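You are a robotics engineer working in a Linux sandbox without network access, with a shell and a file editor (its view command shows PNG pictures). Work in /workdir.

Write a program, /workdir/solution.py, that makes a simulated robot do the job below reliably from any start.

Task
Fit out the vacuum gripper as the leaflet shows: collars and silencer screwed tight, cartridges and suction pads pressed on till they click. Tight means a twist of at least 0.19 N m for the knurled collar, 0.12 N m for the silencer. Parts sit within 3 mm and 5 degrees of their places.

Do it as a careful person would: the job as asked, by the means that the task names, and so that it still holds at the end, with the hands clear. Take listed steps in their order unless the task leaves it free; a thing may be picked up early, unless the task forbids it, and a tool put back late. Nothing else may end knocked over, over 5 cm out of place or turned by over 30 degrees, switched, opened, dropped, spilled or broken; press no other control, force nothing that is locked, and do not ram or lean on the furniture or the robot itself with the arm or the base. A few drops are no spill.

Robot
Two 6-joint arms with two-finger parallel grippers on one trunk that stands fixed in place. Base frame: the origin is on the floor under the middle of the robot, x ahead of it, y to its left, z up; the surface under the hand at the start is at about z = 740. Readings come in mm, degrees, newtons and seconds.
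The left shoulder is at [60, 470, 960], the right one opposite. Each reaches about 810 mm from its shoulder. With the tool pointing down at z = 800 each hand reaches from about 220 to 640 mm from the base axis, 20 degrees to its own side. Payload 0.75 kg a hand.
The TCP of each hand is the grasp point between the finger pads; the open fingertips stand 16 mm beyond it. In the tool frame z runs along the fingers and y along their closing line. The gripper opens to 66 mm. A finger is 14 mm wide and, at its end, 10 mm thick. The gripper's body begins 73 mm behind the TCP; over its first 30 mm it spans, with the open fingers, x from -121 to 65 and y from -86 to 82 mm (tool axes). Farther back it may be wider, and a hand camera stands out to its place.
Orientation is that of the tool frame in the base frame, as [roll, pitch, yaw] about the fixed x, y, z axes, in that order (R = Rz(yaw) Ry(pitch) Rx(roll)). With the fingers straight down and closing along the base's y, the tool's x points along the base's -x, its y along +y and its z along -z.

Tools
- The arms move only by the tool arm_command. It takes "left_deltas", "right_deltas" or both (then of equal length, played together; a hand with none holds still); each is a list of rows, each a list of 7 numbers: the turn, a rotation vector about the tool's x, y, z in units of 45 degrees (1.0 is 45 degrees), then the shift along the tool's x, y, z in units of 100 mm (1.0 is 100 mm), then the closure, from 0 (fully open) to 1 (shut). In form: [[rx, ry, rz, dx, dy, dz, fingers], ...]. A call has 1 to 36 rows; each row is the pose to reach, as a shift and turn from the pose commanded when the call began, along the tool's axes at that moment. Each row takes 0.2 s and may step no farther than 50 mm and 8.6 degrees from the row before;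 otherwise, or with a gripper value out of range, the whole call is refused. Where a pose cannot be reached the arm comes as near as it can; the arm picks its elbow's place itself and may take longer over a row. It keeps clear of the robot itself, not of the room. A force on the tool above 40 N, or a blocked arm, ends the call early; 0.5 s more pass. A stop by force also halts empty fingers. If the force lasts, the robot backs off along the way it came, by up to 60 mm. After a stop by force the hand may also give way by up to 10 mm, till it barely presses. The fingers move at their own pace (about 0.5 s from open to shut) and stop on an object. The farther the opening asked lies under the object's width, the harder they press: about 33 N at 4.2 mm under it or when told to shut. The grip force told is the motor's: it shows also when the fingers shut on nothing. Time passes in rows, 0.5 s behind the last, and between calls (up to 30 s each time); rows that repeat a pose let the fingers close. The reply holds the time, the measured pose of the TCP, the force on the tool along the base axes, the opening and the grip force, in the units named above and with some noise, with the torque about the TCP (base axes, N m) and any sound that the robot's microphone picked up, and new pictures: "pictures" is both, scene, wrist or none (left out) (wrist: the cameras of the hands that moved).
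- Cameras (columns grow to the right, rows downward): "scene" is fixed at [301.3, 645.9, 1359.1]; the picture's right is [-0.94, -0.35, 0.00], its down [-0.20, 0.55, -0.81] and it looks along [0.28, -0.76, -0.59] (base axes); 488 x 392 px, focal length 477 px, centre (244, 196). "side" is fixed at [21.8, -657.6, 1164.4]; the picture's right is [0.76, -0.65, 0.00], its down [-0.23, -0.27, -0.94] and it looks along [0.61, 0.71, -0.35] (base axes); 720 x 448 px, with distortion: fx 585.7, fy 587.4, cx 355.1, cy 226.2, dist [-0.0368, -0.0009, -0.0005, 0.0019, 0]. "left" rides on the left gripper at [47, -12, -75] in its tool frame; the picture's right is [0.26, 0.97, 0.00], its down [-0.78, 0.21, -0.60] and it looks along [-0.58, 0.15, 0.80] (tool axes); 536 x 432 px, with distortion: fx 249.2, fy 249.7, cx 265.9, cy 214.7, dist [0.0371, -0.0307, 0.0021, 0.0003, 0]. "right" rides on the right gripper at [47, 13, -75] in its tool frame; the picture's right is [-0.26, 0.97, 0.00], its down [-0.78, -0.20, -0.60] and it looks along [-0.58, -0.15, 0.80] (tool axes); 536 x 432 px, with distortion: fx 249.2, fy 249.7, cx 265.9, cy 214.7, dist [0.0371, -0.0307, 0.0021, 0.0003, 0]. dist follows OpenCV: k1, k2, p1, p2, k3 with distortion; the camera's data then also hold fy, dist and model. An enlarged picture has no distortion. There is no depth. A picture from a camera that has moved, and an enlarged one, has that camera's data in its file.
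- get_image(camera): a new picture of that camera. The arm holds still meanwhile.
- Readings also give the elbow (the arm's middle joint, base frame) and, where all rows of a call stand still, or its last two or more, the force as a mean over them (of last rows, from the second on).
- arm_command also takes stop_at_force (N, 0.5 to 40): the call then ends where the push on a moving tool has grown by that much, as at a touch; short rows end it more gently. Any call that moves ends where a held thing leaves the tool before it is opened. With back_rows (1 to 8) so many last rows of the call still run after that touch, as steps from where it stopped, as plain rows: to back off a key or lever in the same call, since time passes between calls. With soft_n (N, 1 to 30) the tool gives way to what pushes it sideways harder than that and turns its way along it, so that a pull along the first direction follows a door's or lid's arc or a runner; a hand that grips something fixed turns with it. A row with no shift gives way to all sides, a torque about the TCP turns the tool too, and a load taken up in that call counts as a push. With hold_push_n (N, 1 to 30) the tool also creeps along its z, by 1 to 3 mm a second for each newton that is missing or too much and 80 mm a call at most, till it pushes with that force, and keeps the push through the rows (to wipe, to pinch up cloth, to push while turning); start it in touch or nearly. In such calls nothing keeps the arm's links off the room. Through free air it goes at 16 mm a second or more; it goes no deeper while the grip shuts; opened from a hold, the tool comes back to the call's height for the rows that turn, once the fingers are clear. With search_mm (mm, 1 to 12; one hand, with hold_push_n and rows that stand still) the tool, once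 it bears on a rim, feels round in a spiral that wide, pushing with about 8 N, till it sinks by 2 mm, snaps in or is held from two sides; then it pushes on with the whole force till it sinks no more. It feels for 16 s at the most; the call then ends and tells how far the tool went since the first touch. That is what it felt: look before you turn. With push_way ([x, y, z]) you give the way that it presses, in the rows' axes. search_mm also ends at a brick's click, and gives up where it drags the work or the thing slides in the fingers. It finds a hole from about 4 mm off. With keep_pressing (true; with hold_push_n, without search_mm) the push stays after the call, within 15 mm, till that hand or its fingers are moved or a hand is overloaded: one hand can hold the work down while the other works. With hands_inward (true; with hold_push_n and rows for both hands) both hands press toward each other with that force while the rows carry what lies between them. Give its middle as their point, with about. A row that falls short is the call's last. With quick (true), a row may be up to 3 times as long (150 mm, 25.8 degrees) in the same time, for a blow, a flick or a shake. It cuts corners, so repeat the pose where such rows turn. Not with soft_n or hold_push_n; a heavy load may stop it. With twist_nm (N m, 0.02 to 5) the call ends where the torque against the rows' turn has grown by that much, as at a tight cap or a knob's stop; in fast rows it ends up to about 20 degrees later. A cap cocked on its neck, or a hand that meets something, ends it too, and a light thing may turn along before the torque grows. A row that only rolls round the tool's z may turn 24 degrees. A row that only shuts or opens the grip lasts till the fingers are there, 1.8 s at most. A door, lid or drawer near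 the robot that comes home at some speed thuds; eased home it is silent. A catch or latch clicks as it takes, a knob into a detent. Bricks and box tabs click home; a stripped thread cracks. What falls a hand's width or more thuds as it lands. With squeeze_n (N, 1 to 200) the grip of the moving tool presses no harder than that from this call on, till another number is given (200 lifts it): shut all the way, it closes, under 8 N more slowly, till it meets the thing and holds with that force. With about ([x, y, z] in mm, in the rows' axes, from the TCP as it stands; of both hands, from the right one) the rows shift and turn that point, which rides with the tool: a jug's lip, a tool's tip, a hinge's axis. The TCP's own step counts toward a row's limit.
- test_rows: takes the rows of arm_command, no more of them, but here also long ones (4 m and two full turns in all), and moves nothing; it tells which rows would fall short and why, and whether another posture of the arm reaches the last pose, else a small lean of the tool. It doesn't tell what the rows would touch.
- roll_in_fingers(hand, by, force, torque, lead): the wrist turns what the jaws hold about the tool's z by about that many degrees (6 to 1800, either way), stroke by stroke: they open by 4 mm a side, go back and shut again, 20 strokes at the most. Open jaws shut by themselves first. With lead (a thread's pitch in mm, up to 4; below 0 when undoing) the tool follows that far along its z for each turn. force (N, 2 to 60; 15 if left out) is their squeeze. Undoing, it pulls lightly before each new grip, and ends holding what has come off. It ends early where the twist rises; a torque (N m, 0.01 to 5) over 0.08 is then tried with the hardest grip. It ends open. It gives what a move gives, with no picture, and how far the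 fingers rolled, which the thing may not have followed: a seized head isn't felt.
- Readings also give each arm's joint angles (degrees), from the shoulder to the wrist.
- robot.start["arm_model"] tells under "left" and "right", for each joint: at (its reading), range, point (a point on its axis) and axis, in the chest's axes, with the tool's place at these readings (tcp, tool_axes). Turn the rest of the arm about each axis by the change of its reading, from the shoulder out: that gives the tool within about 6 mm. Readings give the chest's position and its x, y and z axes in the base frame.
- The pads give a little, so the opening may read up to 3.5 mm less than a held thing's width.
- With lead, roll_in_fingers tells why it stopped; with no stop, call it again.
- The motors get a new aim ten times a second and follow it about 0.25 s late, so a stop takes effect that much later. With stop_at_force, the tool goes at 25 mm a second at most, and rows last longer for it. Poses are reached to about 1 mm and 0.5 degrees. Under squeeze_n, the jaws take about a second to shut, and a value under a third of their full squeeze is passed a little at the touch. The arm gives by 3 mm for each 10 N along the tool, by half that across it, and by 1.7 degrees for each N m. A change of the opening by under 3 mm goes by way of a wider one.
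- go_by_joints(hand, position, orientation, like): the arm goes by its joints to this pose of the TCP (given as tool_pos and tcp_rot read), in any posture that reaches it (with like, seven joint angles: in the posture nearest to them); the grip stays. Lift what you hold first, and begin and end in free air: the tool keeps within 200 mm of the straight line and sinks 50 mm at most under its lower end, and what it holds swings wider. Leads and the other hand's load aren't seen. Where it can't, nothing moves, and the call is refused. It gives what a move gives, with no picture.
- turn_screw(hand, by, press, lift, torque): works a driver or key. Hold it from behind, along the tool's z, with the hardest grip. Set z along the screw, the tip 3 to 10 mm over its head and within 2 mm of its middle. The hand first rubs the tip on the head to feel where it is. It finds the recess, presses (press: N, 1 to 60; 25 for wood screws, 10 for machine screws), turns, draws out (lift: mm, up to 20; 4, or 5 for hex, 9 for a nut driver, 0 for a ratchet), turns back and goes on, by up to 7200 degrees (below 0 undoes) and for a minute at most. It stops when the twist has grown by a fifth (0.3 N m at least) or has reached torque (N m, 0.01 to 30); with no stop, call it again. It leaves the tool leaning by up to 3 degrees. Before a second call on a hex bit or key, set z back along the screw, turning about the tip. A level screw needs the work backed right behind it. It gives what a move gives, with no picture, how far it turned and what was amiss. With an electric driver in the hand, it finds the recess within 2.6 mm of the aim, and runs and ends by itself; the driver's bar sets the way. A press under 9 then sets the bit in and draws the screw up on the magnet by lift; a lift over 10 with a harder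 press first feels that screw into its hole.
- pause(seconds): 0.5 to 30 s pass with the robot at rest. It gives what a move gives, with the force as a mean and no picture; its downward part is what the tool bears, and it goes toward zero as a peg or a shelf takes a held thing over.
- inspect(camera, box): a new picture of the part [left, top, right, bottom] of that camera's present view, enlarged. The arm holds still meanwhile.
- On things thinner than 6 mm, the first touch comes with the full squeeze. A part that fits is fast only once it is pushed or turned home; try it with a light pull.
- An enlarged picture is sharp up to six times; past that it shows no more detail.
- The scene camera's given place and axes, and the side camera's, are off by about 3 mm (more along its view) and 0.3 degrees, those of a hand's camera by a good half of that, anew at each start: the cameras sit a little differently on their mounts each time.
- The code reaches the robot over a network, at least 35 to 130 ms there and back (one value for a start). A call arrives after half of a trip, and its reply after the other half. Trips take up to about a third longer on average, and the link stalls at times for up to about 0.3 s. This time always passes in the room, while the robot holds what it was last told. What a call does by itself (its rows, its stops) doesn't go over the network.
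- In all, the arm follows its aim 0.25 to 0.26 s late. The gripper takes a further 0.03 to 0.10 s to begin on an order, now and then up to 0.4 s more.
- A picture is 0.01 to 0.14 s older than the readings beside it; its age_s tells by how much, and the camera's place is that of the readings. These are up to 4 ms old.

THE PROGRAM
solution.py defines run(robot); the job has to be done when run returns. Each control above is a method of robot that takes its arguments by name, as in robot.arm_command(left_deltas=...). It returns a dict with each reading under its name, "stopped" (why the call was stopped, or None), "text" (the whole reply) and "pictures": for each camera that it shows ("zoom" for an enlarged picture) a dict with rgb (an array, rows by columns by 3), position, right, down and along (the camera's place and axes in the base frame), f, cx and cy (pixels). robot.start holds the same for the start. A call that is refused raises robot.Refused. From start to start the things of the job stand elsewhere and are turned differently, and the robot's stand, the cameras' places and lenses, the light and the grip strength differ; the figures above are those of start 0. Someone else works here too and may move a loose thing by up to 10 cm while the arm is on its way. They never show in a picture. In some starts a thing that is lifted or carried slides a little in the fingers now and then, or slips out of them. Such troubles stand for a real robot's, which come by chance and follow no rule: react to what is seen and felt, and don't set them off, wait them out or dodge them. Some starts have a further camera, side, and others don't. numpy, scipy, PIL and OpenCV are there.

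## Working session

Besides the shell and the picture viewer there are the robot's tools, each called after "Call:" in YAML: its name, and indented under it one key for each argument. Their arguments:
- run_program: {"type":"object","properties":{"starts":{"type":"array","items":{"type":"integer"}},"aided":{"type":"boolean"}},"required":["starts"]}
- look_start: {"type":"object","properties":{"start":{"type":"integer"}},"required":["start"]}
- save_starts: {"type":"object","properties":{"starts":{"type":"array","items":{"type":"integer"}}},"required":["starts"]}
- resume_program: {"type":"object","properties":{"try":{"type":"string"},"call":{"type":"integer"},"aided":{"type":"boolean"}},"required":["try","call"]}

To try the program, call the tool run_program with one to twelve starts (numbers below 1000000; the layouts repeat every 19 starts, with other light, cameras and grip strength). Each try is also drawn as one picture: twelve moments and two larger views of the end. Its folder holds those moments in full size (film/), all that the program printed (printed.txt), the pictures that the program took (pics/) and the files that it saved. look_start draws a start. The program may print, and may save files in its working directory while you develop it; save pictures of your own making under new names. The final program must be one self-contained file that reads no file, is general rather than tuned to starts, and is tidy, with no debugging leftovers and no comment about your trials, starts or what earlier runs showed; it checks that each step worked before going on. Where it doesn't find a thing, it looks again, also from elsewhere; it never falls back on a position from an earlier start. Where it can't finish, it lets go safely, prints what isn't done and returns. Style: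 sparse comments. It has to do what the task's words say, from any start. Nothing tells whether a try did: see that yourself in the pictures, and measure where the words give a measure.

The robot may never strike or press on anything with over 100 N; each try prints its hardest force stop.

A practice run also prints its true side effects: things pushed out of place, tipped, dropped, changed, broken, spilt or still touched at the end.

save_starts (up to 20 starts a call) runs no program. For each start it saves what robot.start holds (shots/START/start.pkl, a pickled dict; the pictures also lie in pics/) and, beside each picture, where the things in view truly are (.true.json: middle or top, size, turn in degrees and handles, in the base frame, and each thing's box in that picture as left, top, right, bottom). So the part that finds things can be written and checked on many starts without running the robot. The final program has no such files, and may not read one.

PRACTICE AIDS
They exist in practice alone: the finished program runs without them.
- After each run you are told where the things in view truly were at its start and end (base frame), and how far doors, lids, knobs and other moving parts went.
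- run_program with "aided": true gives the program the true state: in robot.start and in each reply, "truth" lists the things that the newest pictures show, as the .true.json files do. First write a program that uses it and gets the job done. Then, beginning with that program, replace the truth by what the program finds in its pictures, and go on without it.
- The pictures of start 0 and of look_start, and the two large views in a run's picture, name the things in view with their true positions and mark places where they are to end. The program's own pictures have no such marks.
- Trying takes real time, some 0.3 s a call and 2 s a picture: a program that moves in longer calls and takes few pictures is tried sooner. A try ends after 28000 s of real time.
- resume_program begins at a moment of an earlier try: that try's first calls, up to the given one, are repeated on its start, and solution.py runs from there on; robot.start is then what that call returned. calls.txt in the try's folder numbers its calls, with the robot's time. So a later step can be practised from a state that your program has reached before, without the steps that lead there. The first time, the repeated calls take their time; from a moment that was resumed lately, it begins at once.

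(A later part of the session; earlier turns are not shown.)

View /workdir/v/a.png

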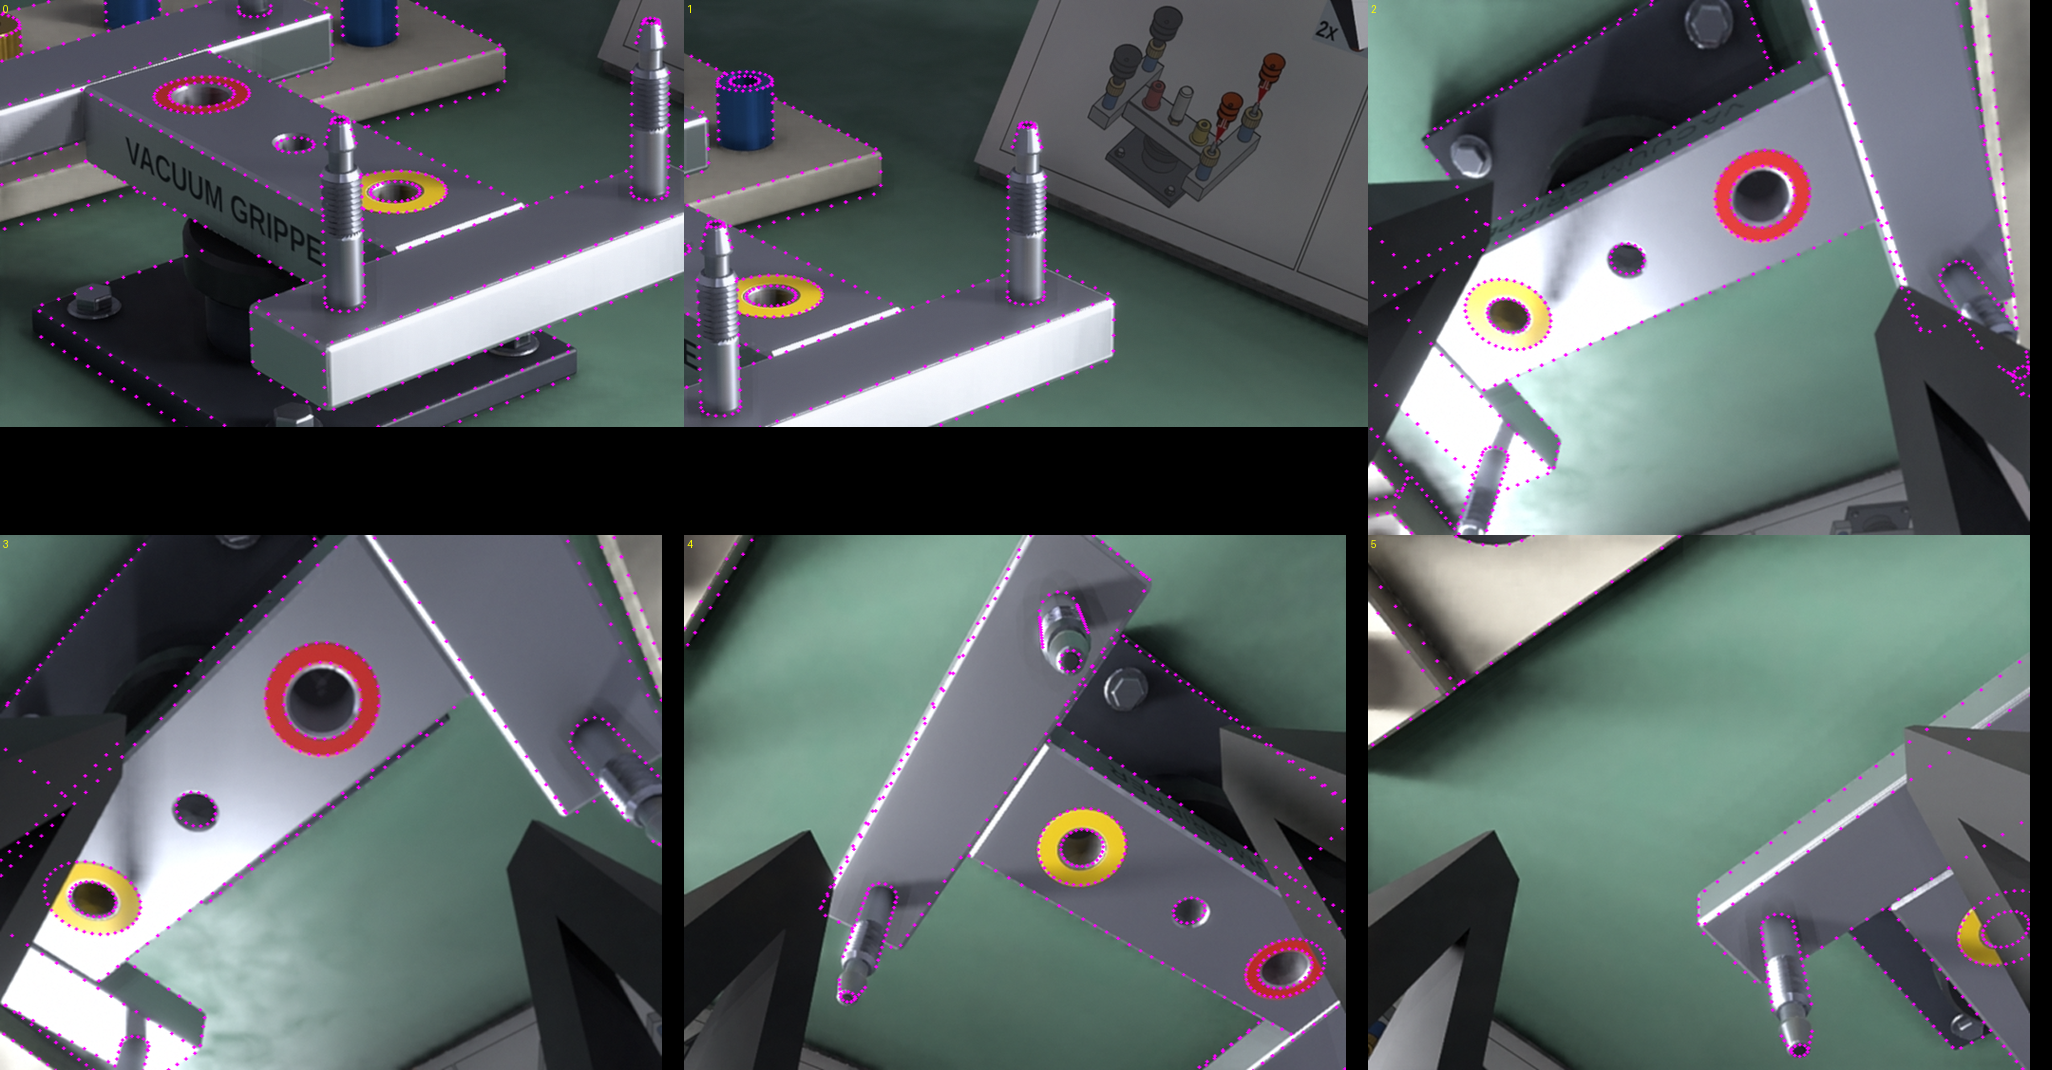

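```bash
cd /workdir && ls && ls src runs && wc -l src/*.py *.py && cat src/a_head.py src/b_shape.py
```

```text
base0.py
calib_shapes.py
hp.pkl
kin0.py
mont.py
par.pkl
par2.pkl
pics
runs
shots
solution.py
src
start0
t1.py
t2.py
t3.py
t4.py
t5.py
t6.py
t7.py
tools.py
v
runs:
002_start0
003_start0
004_start0
004_start5

src:
a_head.py
b_shape.py
d_see.py
   52 src/a_head.py
   77 src/b_shape.py
  211 src/d_see.py
   43 base0.py
   41 calib_shapes.py
   23 kin0.py
   18 mont.py
   70 solution.py
   21 t1.py
   27 t2.py
   15 t3.py
   51 t4.py
   29 t5.py
   27 t6.py
   21 t7.py
   22 tools.py
  748 total
"""Fits out the vacuum gripper: silencer, cartridges, sleeves, collars, suction pads."""
import cv2
import numpy as np
from scipy.spatial.transform import Rotation

cv2.setNumThreads(1)
UP = np.array([0.0, 0.0, 1.0])
DEG = np.pi / 180


def rot(v):
    return cv2.Rodrigues(np.asarray(v, float))[0]


def rotvec(R):
    return Rotation.from_matrix(R).as_rotvec()


def frame(R=None, p=(0, 0, 0)):
    T = np.eye(4)
    if R is not None:
        T[:3, :3] = R
    T[:3, 3] = p
    return T


def inv(T):
    return frame(T[:3, :3].T, -T[:3, :3].T @ T[:3, 3])


def apply(T, P):
    return np.asarray(P, float) @ T[:3, :3].T + T[:3, 3]


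def nudge(T, d):
    """Shift by d[:3] and turn by d[3:] about the frame's own origin, in outer axes."""
    return frame(rot(d[3:]) @ T[:3, :3], T[:3, 3] + d[:3])


def gap(A, B):
    """The nudge that takes B to A."""
    return np.r_[A[:3, 3] - B[:3, 3], rotvec(A[:3, :3] @ B[:3, :3].T)]


def flat(x, y, yaw=0.0, z=0.0):
    return frame(rot(UP * yaw), (x, y, z))


def unit(v):
    return v / np.maximum(np.linalg.norm(v, axis=-1, keepdims=True), 1e-9)


# ---------------------------------------------------------------- shapes

class Shape:
    """Boxes and turned solids, with points along the edges that a camera can see."""

    def __init__(self):
        self.edges = np.zeros((0, 7))
        self.boxes = np.zeros((0, 6))
        self.cones = np.zeros((0, 7))

    def mark(self, P, tangent, weight):
        rows = np.c_[P, np.broadcast_to(tangent, P.shape), np.full(len(P), weight)]
        self.edges = np.vstack([self.edges, rows])

    def line(self, a, b, n, weight):
        a, b = np.array(a, float), np.array(b, float)
        self.mark(a + ((np.arange(n) + 0.5) / n)[:, None] * (b - a), unit(b - a), weight)

    def box(self, lo, hi, counts, weight):
        self.boxes = np.vstack([self.boxes, np.r_[lo, hi]])
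        for k, n in enumerate(counts):
            i, j = (k + 1) % 3, (k + 2) % 3
            for u in (lo[i], hi[i]):
                for v in (lo[j], hi[j]):
                    a, b = np.array(lo, float), np.array(hi, float)
                    a[i] = b[i] = u
                    a[j] = b[j] = v
                    if n:
                        self.line(a, b, n, weight)
        return self

    def circle(self, r, z, n, weight=1.0, at=(0, 0)):
        a = (np.arange(n) + 0.5) * 2 * np.pi / n
        c, s = np.cos(a), np.sin(a)
        self.mark(np.c_[at[0] + r * c, at[1] + r * s, np.full(n, z)], np.c_[-s, c, 0 * a], weight)
        return self

    def cone(self, r0, z0, r1, z1, n, at=(0, 0)):
        self.cones = np.vstack([self.cones, [at[0], at[1], r0, z0, r1, z1, n]])
        return self

    def outline(self, eye):
        """Edge points, tangents and weights, with the silhouettes seen from eye."""
        cones = np.repeat(self.cones, self.cones[:, 6].astype(int), axis=0)
        if not len(cones):
            return self.edges
        x, y, r0, z0, r1, z1, _ = cones.T
        u = np.concatenate([(np.arange(n) + 0.5) / max(n, 1) for n in self.cones[:, 6].astype(int)])
        r, z, slope = r0 + u * (r1 - r0), z0 + u * (z1 - z0), (r1 - r0) / (z1 - z0)
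        cos = (r + slope * (eye[2] - z)) / np.hypot(eye[0] - x, eye[1] - y)
        rows = [self.edges]
        for side in (-1, 1):
            a = np.arctan2(eye[1] - y, eye[0] - x) + side * np.arccos(np.clip(cos, -1, 1))
            c, s = np.cos(a), np.sin(a)
            rows.append(np.c_[x + r * c, y + r * s, z, unit(np.c_[slope * c, slope * s, 1 + 0 * c]),
                              abs(cos) < 0.85])
        return np.vstack(rows)

    def hides(self, P, eye, skin=0.25):
        """Which of the points P lie behind this shape, seen from eye."""
        d = eye - P
        d = np.where(abs(d) < 1e-6, 1e-6, d)
        hidden = np.zeros(len(P), bool)
        for b in self.boxes:
            t0, t1 = (b[:3] + skin - P) / d, (b[3:] - skin - P) / d
            hidden |= np.maximum(np.minimum(t0, t1).max(1), 0) < np.minimum(np.maximum(t0, t1).min(1), 1)
        if len(self.cones):
            x, y, r0, z0, r1, z1, _ = self.cones.T
            t0, t1 = (z0 + skin - P[:, 2:]) / d[:, 2:], (z1 - skin - P[:, 2:]) / d[:, 2:]
            lo, hi = np.maximum(np.minimum(t0, t1), 0), np.minimum(np.maximum(t0, t1), 1)
            ex, ey, dx, dy = P[:, :1] - x, P[:, 1:2] - y, d[:, :1], d[:, 1:2]
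            t = np.clip(-(ex * dx + ey * dy) / (dx * dx + dy * dy), lo, hi)
            r = r0 + (r1 - r0) * (P[:, 2:] + t * d[:, 2:] - z0) / (z1 - z0) - skin
            hidden |= ((lo < hi) & ((ex + t * dx) ** 2 + (ey + t * dy) ** 2 < r * r)).any(1)
        return hidden
```

```bash
cd /workdir && cat src/d_see.py && cat calib_shapes.py && cat kin0.py && cat base0.py
```

```text
# ---------------------------------------------------------------- seeing

class View:
    """One picture with its lens."""

    def __init__(self, pic):
        self.rgb = pic["rgb"]
        self.focal = np.array([pic["f"], pic.get("fy", pic["f"])])
        self.centre = np.array([pic["cx"], pic["cy"]]) - 0.5
        self.dist = pic.get("dist", [0] * 5)
        u, _, vt = np.linalg.svd(np.array([pic["right"], pic["down"], pic["along"]], float).T)
        self.pose = frame(u @ vt, pic["position"])
        self.size = np.array(self.rgb.shape[1::-1])
        self.tone = cv2.GaussianBlur(np.sqrt(self.rgb.astype(np.float32) + 12), (0, 0), 0.7)
        self.maps = None

    def pixels(self, Q):
        x, y = (Q[:, :2] / np.maximum(Q[:, 2:], 1.0)).T
        k1, k2, p1, p2, k3 = self.dist
        r2 = np.minimum(x * x + y * y, 2.5)
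        g = 1 + r2 * (k1 + r2 * (k2 + r2 * k3))
        return self.focal * np.c_[x * g + 2 * p1 * x * y + p2 * (r2 + 2 * x * x),
                                  y * g + p1 * (r2 + 2 * y * y) + 2 * p2 * x * y] + self.centre

    def colours(self, uv):
        at = uv.astype(np.float32).reshape(1, -1, 2)
        return cv2.remap(self.rgb, at, None, cv2.INTER_LINEAR)[0].astype(float)

    def crossings(self, uv, normal, reach):
        """Offsets and strengths of the edges met along each normal."""
        steps = np.arange(-reach - 1, reach + 2)[None, :, None] * normal[:, None]
        along = np.c_[-normal[:, 1], normal[:, 0]]
        strip = sum(cv2.remap(self.tone, ((uv + o * along)[:, None] + steps).astype(np.float32), None,
                              cv2.INTER_LINEAR, borderMode=cv2.BORDER_REPLICATE) for o in (-1.2, 0, 1.2))
        g = np.linalg.norm(strip[:, 2:] - strip[:, :-2], axis=2) / 3
        a, b, c = g[:, :-2], g[:, 1:-1], g[:, 2:]
        peak = (b > a) & (b >= c)
        offset = np.arange(1 - reach, reach) + peak * 0.5 * (a - c) / np.minimum(a - 2 * b + c, -1e-6)
        strength = peak * b * b / (b * b + 0.6)
        keep = np.argsort(-strength, axis=1)[:, :6]
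        return np.take_along_axis(offset, keep, 1), np.take_along_axis(strength, keep, 1)

    def edge_maps(self):
        """Half-size maps of edge strength for six directions, less their clutter."""
        if self.maps is None:
            gx, gy = (cv2.Sobel(self.tone, cv2.CV_32F, *o, scale=0.25) for o in ((1, 0), (0, 1)))
            xx, yy, xy = (gx * gx).sum(2), (gy * gy).sum(2), (gx * gy).sum(2)
            size, angle = np.hypot(xx - yy, 2 * xy), np.arctan2(2 * xy, xx - yy)
            maps = []
            for k in range(6):
                m = size / (size + 1.2) * np.maximum(np.cos(angle - k * np.pi / 3), 0) ** 2
                m = cv2.dilate(m.astype(np.float32), np.ones((3, 3), np.uint8))[::2, ::2]
                maps.append(np.pad(cv2.GaussianBlur(m, (0, 0), 1.0) - cv2.GaussianBlur(m, (0, 0), 6), 1))
            self.maps = np.array(maps)
        return self.maps


class Body:
    """Shapes that move together. free holds, as columns, the nudges it may be off by (one sigma)."""

    def __init__(self, pose, items, free=None):
        self.pose, self.items = pose, items
        self.free = np.zeros((6, 0)) if free is None else free


def on_table(shift, turn=0.0):
    return np.diag([shift, shift, 0, 0, 0, turn * DEG])[:, [0, 1, 5]]


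def behind_fingers(Q, fingers, margin):
    """Which points (camera axes) the convex pieces of the fingers cover."""
    xy = Q[:, :2] / np.maximum(Q[:, 2:], 1.0)
    covered = np.zeros(len(Q), bool)
    for V in fingers:
        H = cv2.convexHull((V[:, :2] / V[:, 2:]).astype(np.float32))[:, 0].astype(float)
        side = unit(np.roll(H, -1, 0) - H)
        out = np.c_[side[:, 1], -side[:, 0]]
        covered |= (xy @ out.T - (H * out).sum(1) < margin).all(1)
    return covered


class Fit:
    """Lays the edges of some bodies onto a picture, by moving the camera and the bodies."""

    def __init__(self, view, eye, free, bodies, screens=(), fingers=(), margin=0.02):
        self.view, self.eye0, self.bodies = view, eye, bodies
        self.frees = [free] + [b.free for b in bodies]
        self.cuts = np.cumsum([0] + [f.shape[1] for f in self.frees])
        self.screens, self.fingers, self.margin = list(screens), fingers, margin
        self.put(np.zeros(self.cuts[-1]))
        self.score, self.spread = 0.0, np.eye(self.cuts[-1])
        self.hits = self.weights = np.zeros(0)
        self.owner = np.zeros((0, 2), int)

    def put(self, x):
        self.x = x
        moves = [f @ x[a:b] for f, a, b in zip(self.frees, self.cuts, self.cuts[1:])]
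        self.eye = nudge(self.eye0, moves[0])
        self.poses = [nudge(b.pose, m) for b, m in zip(self.bodies, moves[1:])]

    def sample(self):
        """Picks the edge points that are in plain view."""
        view, eye, to_eye = self.view, self.eye[:3, 3], inv(self.eye)
        solids, rows = list(self.screens), [np.zeros((0, 9))]
        for i, (body, pose) in enumerate(zip(self.bodies, self.poses)):
            for j, (shape, place) in enumerate(body.items):
                solids.append((shape, pose @ place))
                e = shape.outline(apply(inv(pose @ place), eye))
                e = e[e[:, 6] > 0]
                rows.append(np.c_[apply(place, e[:, :3]), e[:, 3:6] @ place[:3, :3].T, e[:, 6],
                                  np.full(len(e), i), np.full(len(e), j)])
        self.take(np.vstack(rows))
        P = self.placed()[0]
        Q = apply(to_eye, P)
        uv = view.pixels(Q)
        seen = (Q[:, 2] > 20) & (uv > 4).all(1) & (uv < view.size - 5).all(1)
        seen &= ~behind_fingers(Q, self.fingers, self.margin)
        for shape, pose in solids:
            k, back = np.flatnonzero(seen), inv(pose)
            seen[k] = ~shape.hides(apply(back, P[k]), apply(back, eye))
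        self.take(self.rows[seen])
        return len(self.rows) >= 12

    def take(self, rows):
        self.rows, self.weights, self.owner = rows, rows[:, 6], rows[:, 7:].astype(int)
        self.hits = np.zeros(len(rows))

    def placed(self):
        T = np.array(self.poses)[self.owner[:, 0]]
        arm, tangent = (np.einsum("nij,nj->ni", T[:, :3, :3], self.rows[:, k:k + 3]) for k in (0, 3))
        return arm + T[:, :3, 3], tangent, arm

    def flow(self):
        """Pixels of the points, their normals, and how they move with each unknown."""
        P, tangent, arm = self.placed()
        to_eye = inv(self.eye)
        Q = apply(to_eye, P)
        uv = self.view.pixels(Q)
        G = np.stack([(self.view.pixels(Q + 0.01 * a) - uv) / 0.01 for a in self.eye[:3, :3]], 2)
        t = unit(np.einsum("nij,nj->ni", G, tangent))
        J = np.zeros((len(P), 2, len(self.x)))
        for i, (free, a, b) in enumerate(zip(self.frees, self.cuts, self.cuts[1:])):
            if b > a:
                k = self.owner[:, 0] == i - 1 if i else slice(None)
                lever = arm[k] if i else P - self.eye[:3, 3]
                J[k, :, a:b] = (1 if i else -1) * np.concatenate([G[k], np.cross(lever[:, None], G[k])], 2) @ free
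        return uv, np.c_[t[:, 1], -t[:, 0]], J

    def settle(self, widths):
        uv, normal, J = self.flow()
        offsets, strengths = self.view.crossings(uv, normal, int(2.2 * widths[0]) + 2)
        J = np.einsum("ni,nij->nj", normal, J)
        step = np.zeros(len(self.x))
        for width in widths:
            miss = offsets - (J @ step)[:, None]
            w = strengths * np.exp(-0.5 * (miss / width) ** 2)
            self.hits = w.max(1)
            w *= (self.weights / (w.sum(1) + 0.25) / max(width, 1.5) ** 2)[:, None]
            H = J.T @ (J * w.sum(1)[:, None]) + np.eye(len(step))
            step = np.linalg.solve(H, J.T @ (w * offsets).sum(1) - self.x)
        self.spread = np.linalg.inv(H)
        self.put(self.x + step)
        self.score = float(self.hits @ self.weights / self.weights.sum())

    def guesses(self, count):
        """The best places on a grid along the directions in which the picture is least sure."""
        uv, normal, J = (a[::1 + len(self.rows) // 350] for a in self.flow())
        _, size, ways = np.linalg.svd(J.reshape(-1, J.shape[2]) / np.sqrt(len(J)), full_matrices=False)
        steps = np.ceil(2.8 * size[:4] / 3.5).astype(int)
        while np.prod(2 * steps + 1) > 7000:
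            steps = np.floor(steps * 0.9).astype(int)
        grid = np.stack(np.meshgrid(*[np.arange(-n, n + 1) * 2.8 / max(n, 1) for n in steps]), -1)
        grid = grid.reshape(-1, len(steps))
        grid = grid[(grid ** 2).sum(1) < 11] @ ways[:len(steps)]
        maps = self.view.edge_maps()
        at = (uv / 2 + 1.5).astype(np.float32) + np.tensordot(grid.astype(np.float32) / 2, J.astype(np.float32), (1, 2))
        col, row = (np.clip(at[..., k], 0, maps.shape[2 - k] - 1).astype(np.int32) for k in (0, 1))
        way = np.round(np.arctan2(normal[:, 1], normal[:, 0]) * 6 / np.pi).astype(int) % 6
        worth = maps[way, row, col].mean(1) - 0.002 * (grid ** 2).sum(1)
        found = []
        for _ in range(count):
            k = worth.argmax()
            if np.isfinite(worth[k]):
                found.append(self.x + grid[k])
            worth[np.linalg.norm((grid - grid[k]) @ ways.T * size, axis=1) < 8] = -np.inf
        return found

    def run(self, tries=3):
        if not self.sample():
            return self
        results = []
        for x in [self.x] + (self.guesses(tries) if tries else []):
            self.put(x)
            self.settle((5, 4, 3, 2.5, 2))
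            self.settle((2.5, 2, 1.5, 1.2))
            results.append((self.score - 0.002 * self.x @ self.x, len(results), self.x))
        self.put(max(results)[2])
        self.score = 0.0
        if self.sample():
            self.settle((2.5, 2, 1.5, 1.2))
            self.settle((1.2, 1.0, 1.0))
        return self

    def support(self, body, item=None):
        """The share of a body's, or of one item's, edges that the picture bears out, and their number."""
        k = self.owner[:, 0] == body
        if item is not None:
            k &= self.owner[:, 1] == item
        return float(self.hits[k] @ self.weights[k] / max(self.weights[k].sum(), 1e-6)), int(k.sum())


exec(open('/workdir/src/a_head.py').read()); exec(open('/workdir/src/b_shape.py').read())
PAR=dict(top=66,btop=66,rz=66.2,bw=20,bl=75,bt=24,ax=66,ai=75,ao=101,at=18,px=50,py=88,ry=44,rro=13,rri=8,yro=13,yri=7,hr=5,
 plx=50,ply=60,plt=8,pr=5,pt=35.5,br0=3.6,bz0=41,br1=2.3,bz1=49,
 sr=9.5,si=6,sh=22,cr=12.5,ci=6,ch=12,
 Lr=21,Lb=19.3,Lz1=25.5,Lz2=16.5,Ls=8,Sr=15,Sb=13.6,ph=36,Lh=3,Lhz=29,
 er=10.5,et=9,ed=4,eh=42,fh=36,mr=10,mt=8.5,mh=52,
 sbx=115,sby=65,sbh=14,pbx=115,pby=75,pbh=14,pbs=51,pbt=26,ppx=-79,ppx2=-5,ppy=36,cpx=81,cpy=48)
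def make(p):
    g=type('P',(),p); S={}
    f=Shape()
    f.box((-g.bw,-g.bl,g.btop-g.bt),(g.bw,g.bl,g.btop),(0,30,0),0.7)
    for s in (-1,1):
        f.box((-g.ax,min(s*g.ai,s*g.ao),g.top-g.at),(g.ax,max(s*g.ai,s*g.ao),g.top),(26,6,4),0.7)
        for t in (-1,1):
            at=(t*g.px,s*g.py)
            f.cone(g.pr,g.top,g.pr,g.top+g.pt,12,at).circle(g.pr,g.top,14,0.7,at)
            f.cone(g.br0,g.top+g.bz0,g.br1,g.top+g.bz1,4,at).circle(g.br1,g.top+g.bz1,10,0.7,at)
    f.circle(g.rro,g.rz,36,1.5,(0,g.ry)).circle(g.rri,g.rz,24,1,(0,g.ry)).circle(g.yro,g.rz,36,1.5,(0,-g.ry)).circle(g.yri,g.rz,24,1,(0,-g.ry)).circle(g.hr,g.btop,16)
    f.box((-g.plx,-g.ply,0),(g.plx,g.ply,g.plt),(18,20,0),0.5).cone(24,8,24,42,0)
    S['frame']=f
    S['sleeve']=Shape().cone(g.sr,0,g.sr,g.sh,7).circle(g.sr,0,24).circle(g.sr,g.sh,24).circle(g.si,g.sh,16,0.6)
    S['collar']=Shape().cone(g.cr,0,g.cr,g.ch,4).circle(g.cr,0,30).circle(g.cr,g.ch,30).circle(g.ci,g.ch,16,0.6)
    for n,r,b in (('large',g.Lr,g.Lb),('small',g.Sr,g.Sb)):
        S[n]=Shape().cone(g.Ls,0,g.Ls,11,4).circle(g.Ls,0,20).cone(b,g.Lz2-1,b,g.Lz2+1,0).circle(b,g.Lz2,36).cone(b,g.Lz1-1,b,g.Lz1+1,0).circle(b,g.Lz1,36).cone(r,g.ph-1,r,g.ph,0).circle(r,g.ph,44).cone(b-5,11,b-5,g.ph-1,0)
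    for n,h in (('ejector',g.eh),('filter',g.fh)):
        S[n]=Shape().cone(g.er,16,g.er,h-1.5,8).circle(g.er,16,26).circle(g.et,h,26,0.6).circle(g.ed,h,14)
    S['silencer']=Shape().cone(g.mr,14,g.mr,g.mh-1.5,12).circle(g.mt,g.mh,26,0.6).circle(g.mr,14,26,0.5)
    S['sboard']=Shape().box((-g.sbx,-g.sby,0),(g.sbx,g.sby,g.sbh),(40,24,3),0.6)
    S['pboard']=Shape().box((-g.pbx,-g.pby,0),(g.pbs,g.pby,g.pbh),(30,26,3),0.6).box((g.pbs,-g.pby,0),(g.pbx,g.pby,g.pbt),(12,26,4),0.6)
    return S
def scene(p):
    S=make(p); g=type('P',(),p)
    out=[(S['frame'],flat(g.fx,g.fy,g.fa,740))]
    B=flat(g.sx,g.sy,g.sa,740); out.append((S['sboard'],B))
    for i,x in enumerate((-84,-28,28,84)):
        for y in (-30,30): out.append((S['collar' if i<2 else 'sleeve'],B@flat(x,y,0,14)))
    B=flat(g.qx,g.qy,g.qa,740); out.append((S['pboard'],B))
    for n,x,y,z in (('large',g.ppx,-g.ppy,14),('small',g.ppx,g.ppy,14),('large',g.ppx2,g.ppy,14),('small',g.ppx2,-g.ppy,14),('ejector',g.cpx,g.cpy,10),('silencer',g.cpx,0,18),('filter',g.cpx,-g.cpy,10)):
        out.append((S[n],B@flat(x,y,0,z)))
    return out
PAR.update(fx=510,fy=21.8,fa=0,sx=567.9,sy=205,sa=-4*DEG,qx=533,qy=-237,qa=-11*DEG)
from tools import *
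def rpy(a): return Rot.from_euler('xyz', a, degrees=True).as_matrix()
def rv(v): return Rot.from_rotvec(v).as_matrix()
IDX=[0,1,3,4,5,6]
class Kin:
    def __init__(s,start,h):
        m=start['arm_model'][h]
        s.at=np.radians(m['at'])[IDX]; s.pt=np.array(m['point'])[IDX]+[0,0,960]; a=np.array(m['axis'])[IDX]; s.ax=a/np.linalg.norm(a,axis=1)[:,None]
        s.p=np.array(m['tcp'])+[0,0,960]; R=np.array(m['tool_axes']).T; u,_,vt=np.linalg.svd(R); s.R=u@vt
    def fk(s,q):
        R=np.eye(3); t=np.zeros(3); A=[];P=[]
        for i in range(6):
            A.append(R@s.ax[i]); P.append(R@s.pt[i]+t)
            Ri=rv(s.ax[i]*(q[i]-s.at[i])); t=R@(s.pt[i]-Ri@s.pt[i])+t; R=R@Ri
        p=R@s.p+t; A=np.array(A); P=np.array(P)
        return p,R@s.R,np.vstack([np.cross(A,p-P).T,A.T]),P
    def ik(s,p,R,q):
        q=q.copy()
        for i in range(30):
            p0,R0,J,_=s.fk(q); e=np.r_[p-p0,Rot.from_matrix(R@R0.T).as_rotvec()]
            d=np.linalg.solve(J,e); q+=d*min(1,0.3/abs(d).max())
            if abs(d).max()<1e-7: break
        return q
import numpy as np, pickle, time
from scipy.spatial.transform import Rotation as Rot
np.set_printoptions(precision=2, suppress=True, linewidth=200)
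def rpy(a): return Rot.from_euler('xyz', a, degrees=True).as_matrix()
def down(yaw=0): return rpy([180,0,180+yaw])
class X:
    def __init__(s, robot):
        s.r=robot; s.last=robot.start; s.log=[]; s.grip={'left':0,'right':0}
    def call(s, name, tag='', **k):
        r=getattr(s.r,name)(**k)
        s.log.append((name,tag,k,r))
        if 'left_tool_pos' in r: s.last=r
        return r
    def pose(s,h):
        return np.array(s.last[h+'_tool_pos'],float), rpy(s.last[h+'_tcp_rot'])
    def rel(s,h,dp,rv=(0,0,0),grip=None,step=30,hold=0,tag='',n=None,**k):
        if grip is not None: s.grip[h]=grip
        p,R=s.pose(h)
        d=R.T@np.array(dp,float); w=R.T@np.array(rv,float)
        n=n or int(max(1,np.ceil(np.linalg.norm(d)/step),np.ceil(np.linalg.norm(w)/7)))
        rows=[list(w*i/n/45)+list(d*i/n/100)+[s.grip[h]] for i in range(1,n+1)]
        rows+= [rows[-1]]*hold
        rows=[[float(v) for v in r] for r in rows]
        return s.call('arm_command',tag,**{h+'_deltas':rows},**k)
    def to(s,h,p,R,iters=2,**k):
        for i in range(iters):
            p0,R0=s.pose(h)
            r=s.rel(h,np.array(p)-p0,Rot.from_matrix(R@R0.T).as_rotvec(degrees=True),**k)
            s.show(h,'to')
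        return r
    def show(s,h,tag=''):
        l=s.last
        print(tag,l['t'],l[h+'_tool_pos'],l[h+'_tcp_rot'],'F',l[h+'_wrist_force'],'T',l[h+'_ft_torque'],'o',l[h+'_opening'],l[h+'_finger_force'],'q',l[h+'_joint angles'],l['stopped'])
    def save(s):
        pickle.dump((s.r.start,s.log),open('log.pkl','wb'))
def lean(heading,tilt):
    return Rot.from_euler('z',heading,degrees=True).as_matrix()@Rot.from_euler('y',-tilt,degrees=True).as_matrix()@down(0)
def proj(p,P):
    q=np.array([p['right'],p['down'],p['along']])@(np.array(P,float)-p['position'])
    return q[:2]/q[2]*p['f']+[p['cx'],p['cy']]
def zoom(x,cam,P,times,tag=''):
    p=x.r.start['pictures'][cam]; u,v=proj(p,P); H,W=p['rgb'].shape[:2]
    return x.call('inspect',tag,camera=cam,box=[float(a) for a in (u-W/2/times,v-H/2/times,u+W/2/times,v+H/2/times)])
```

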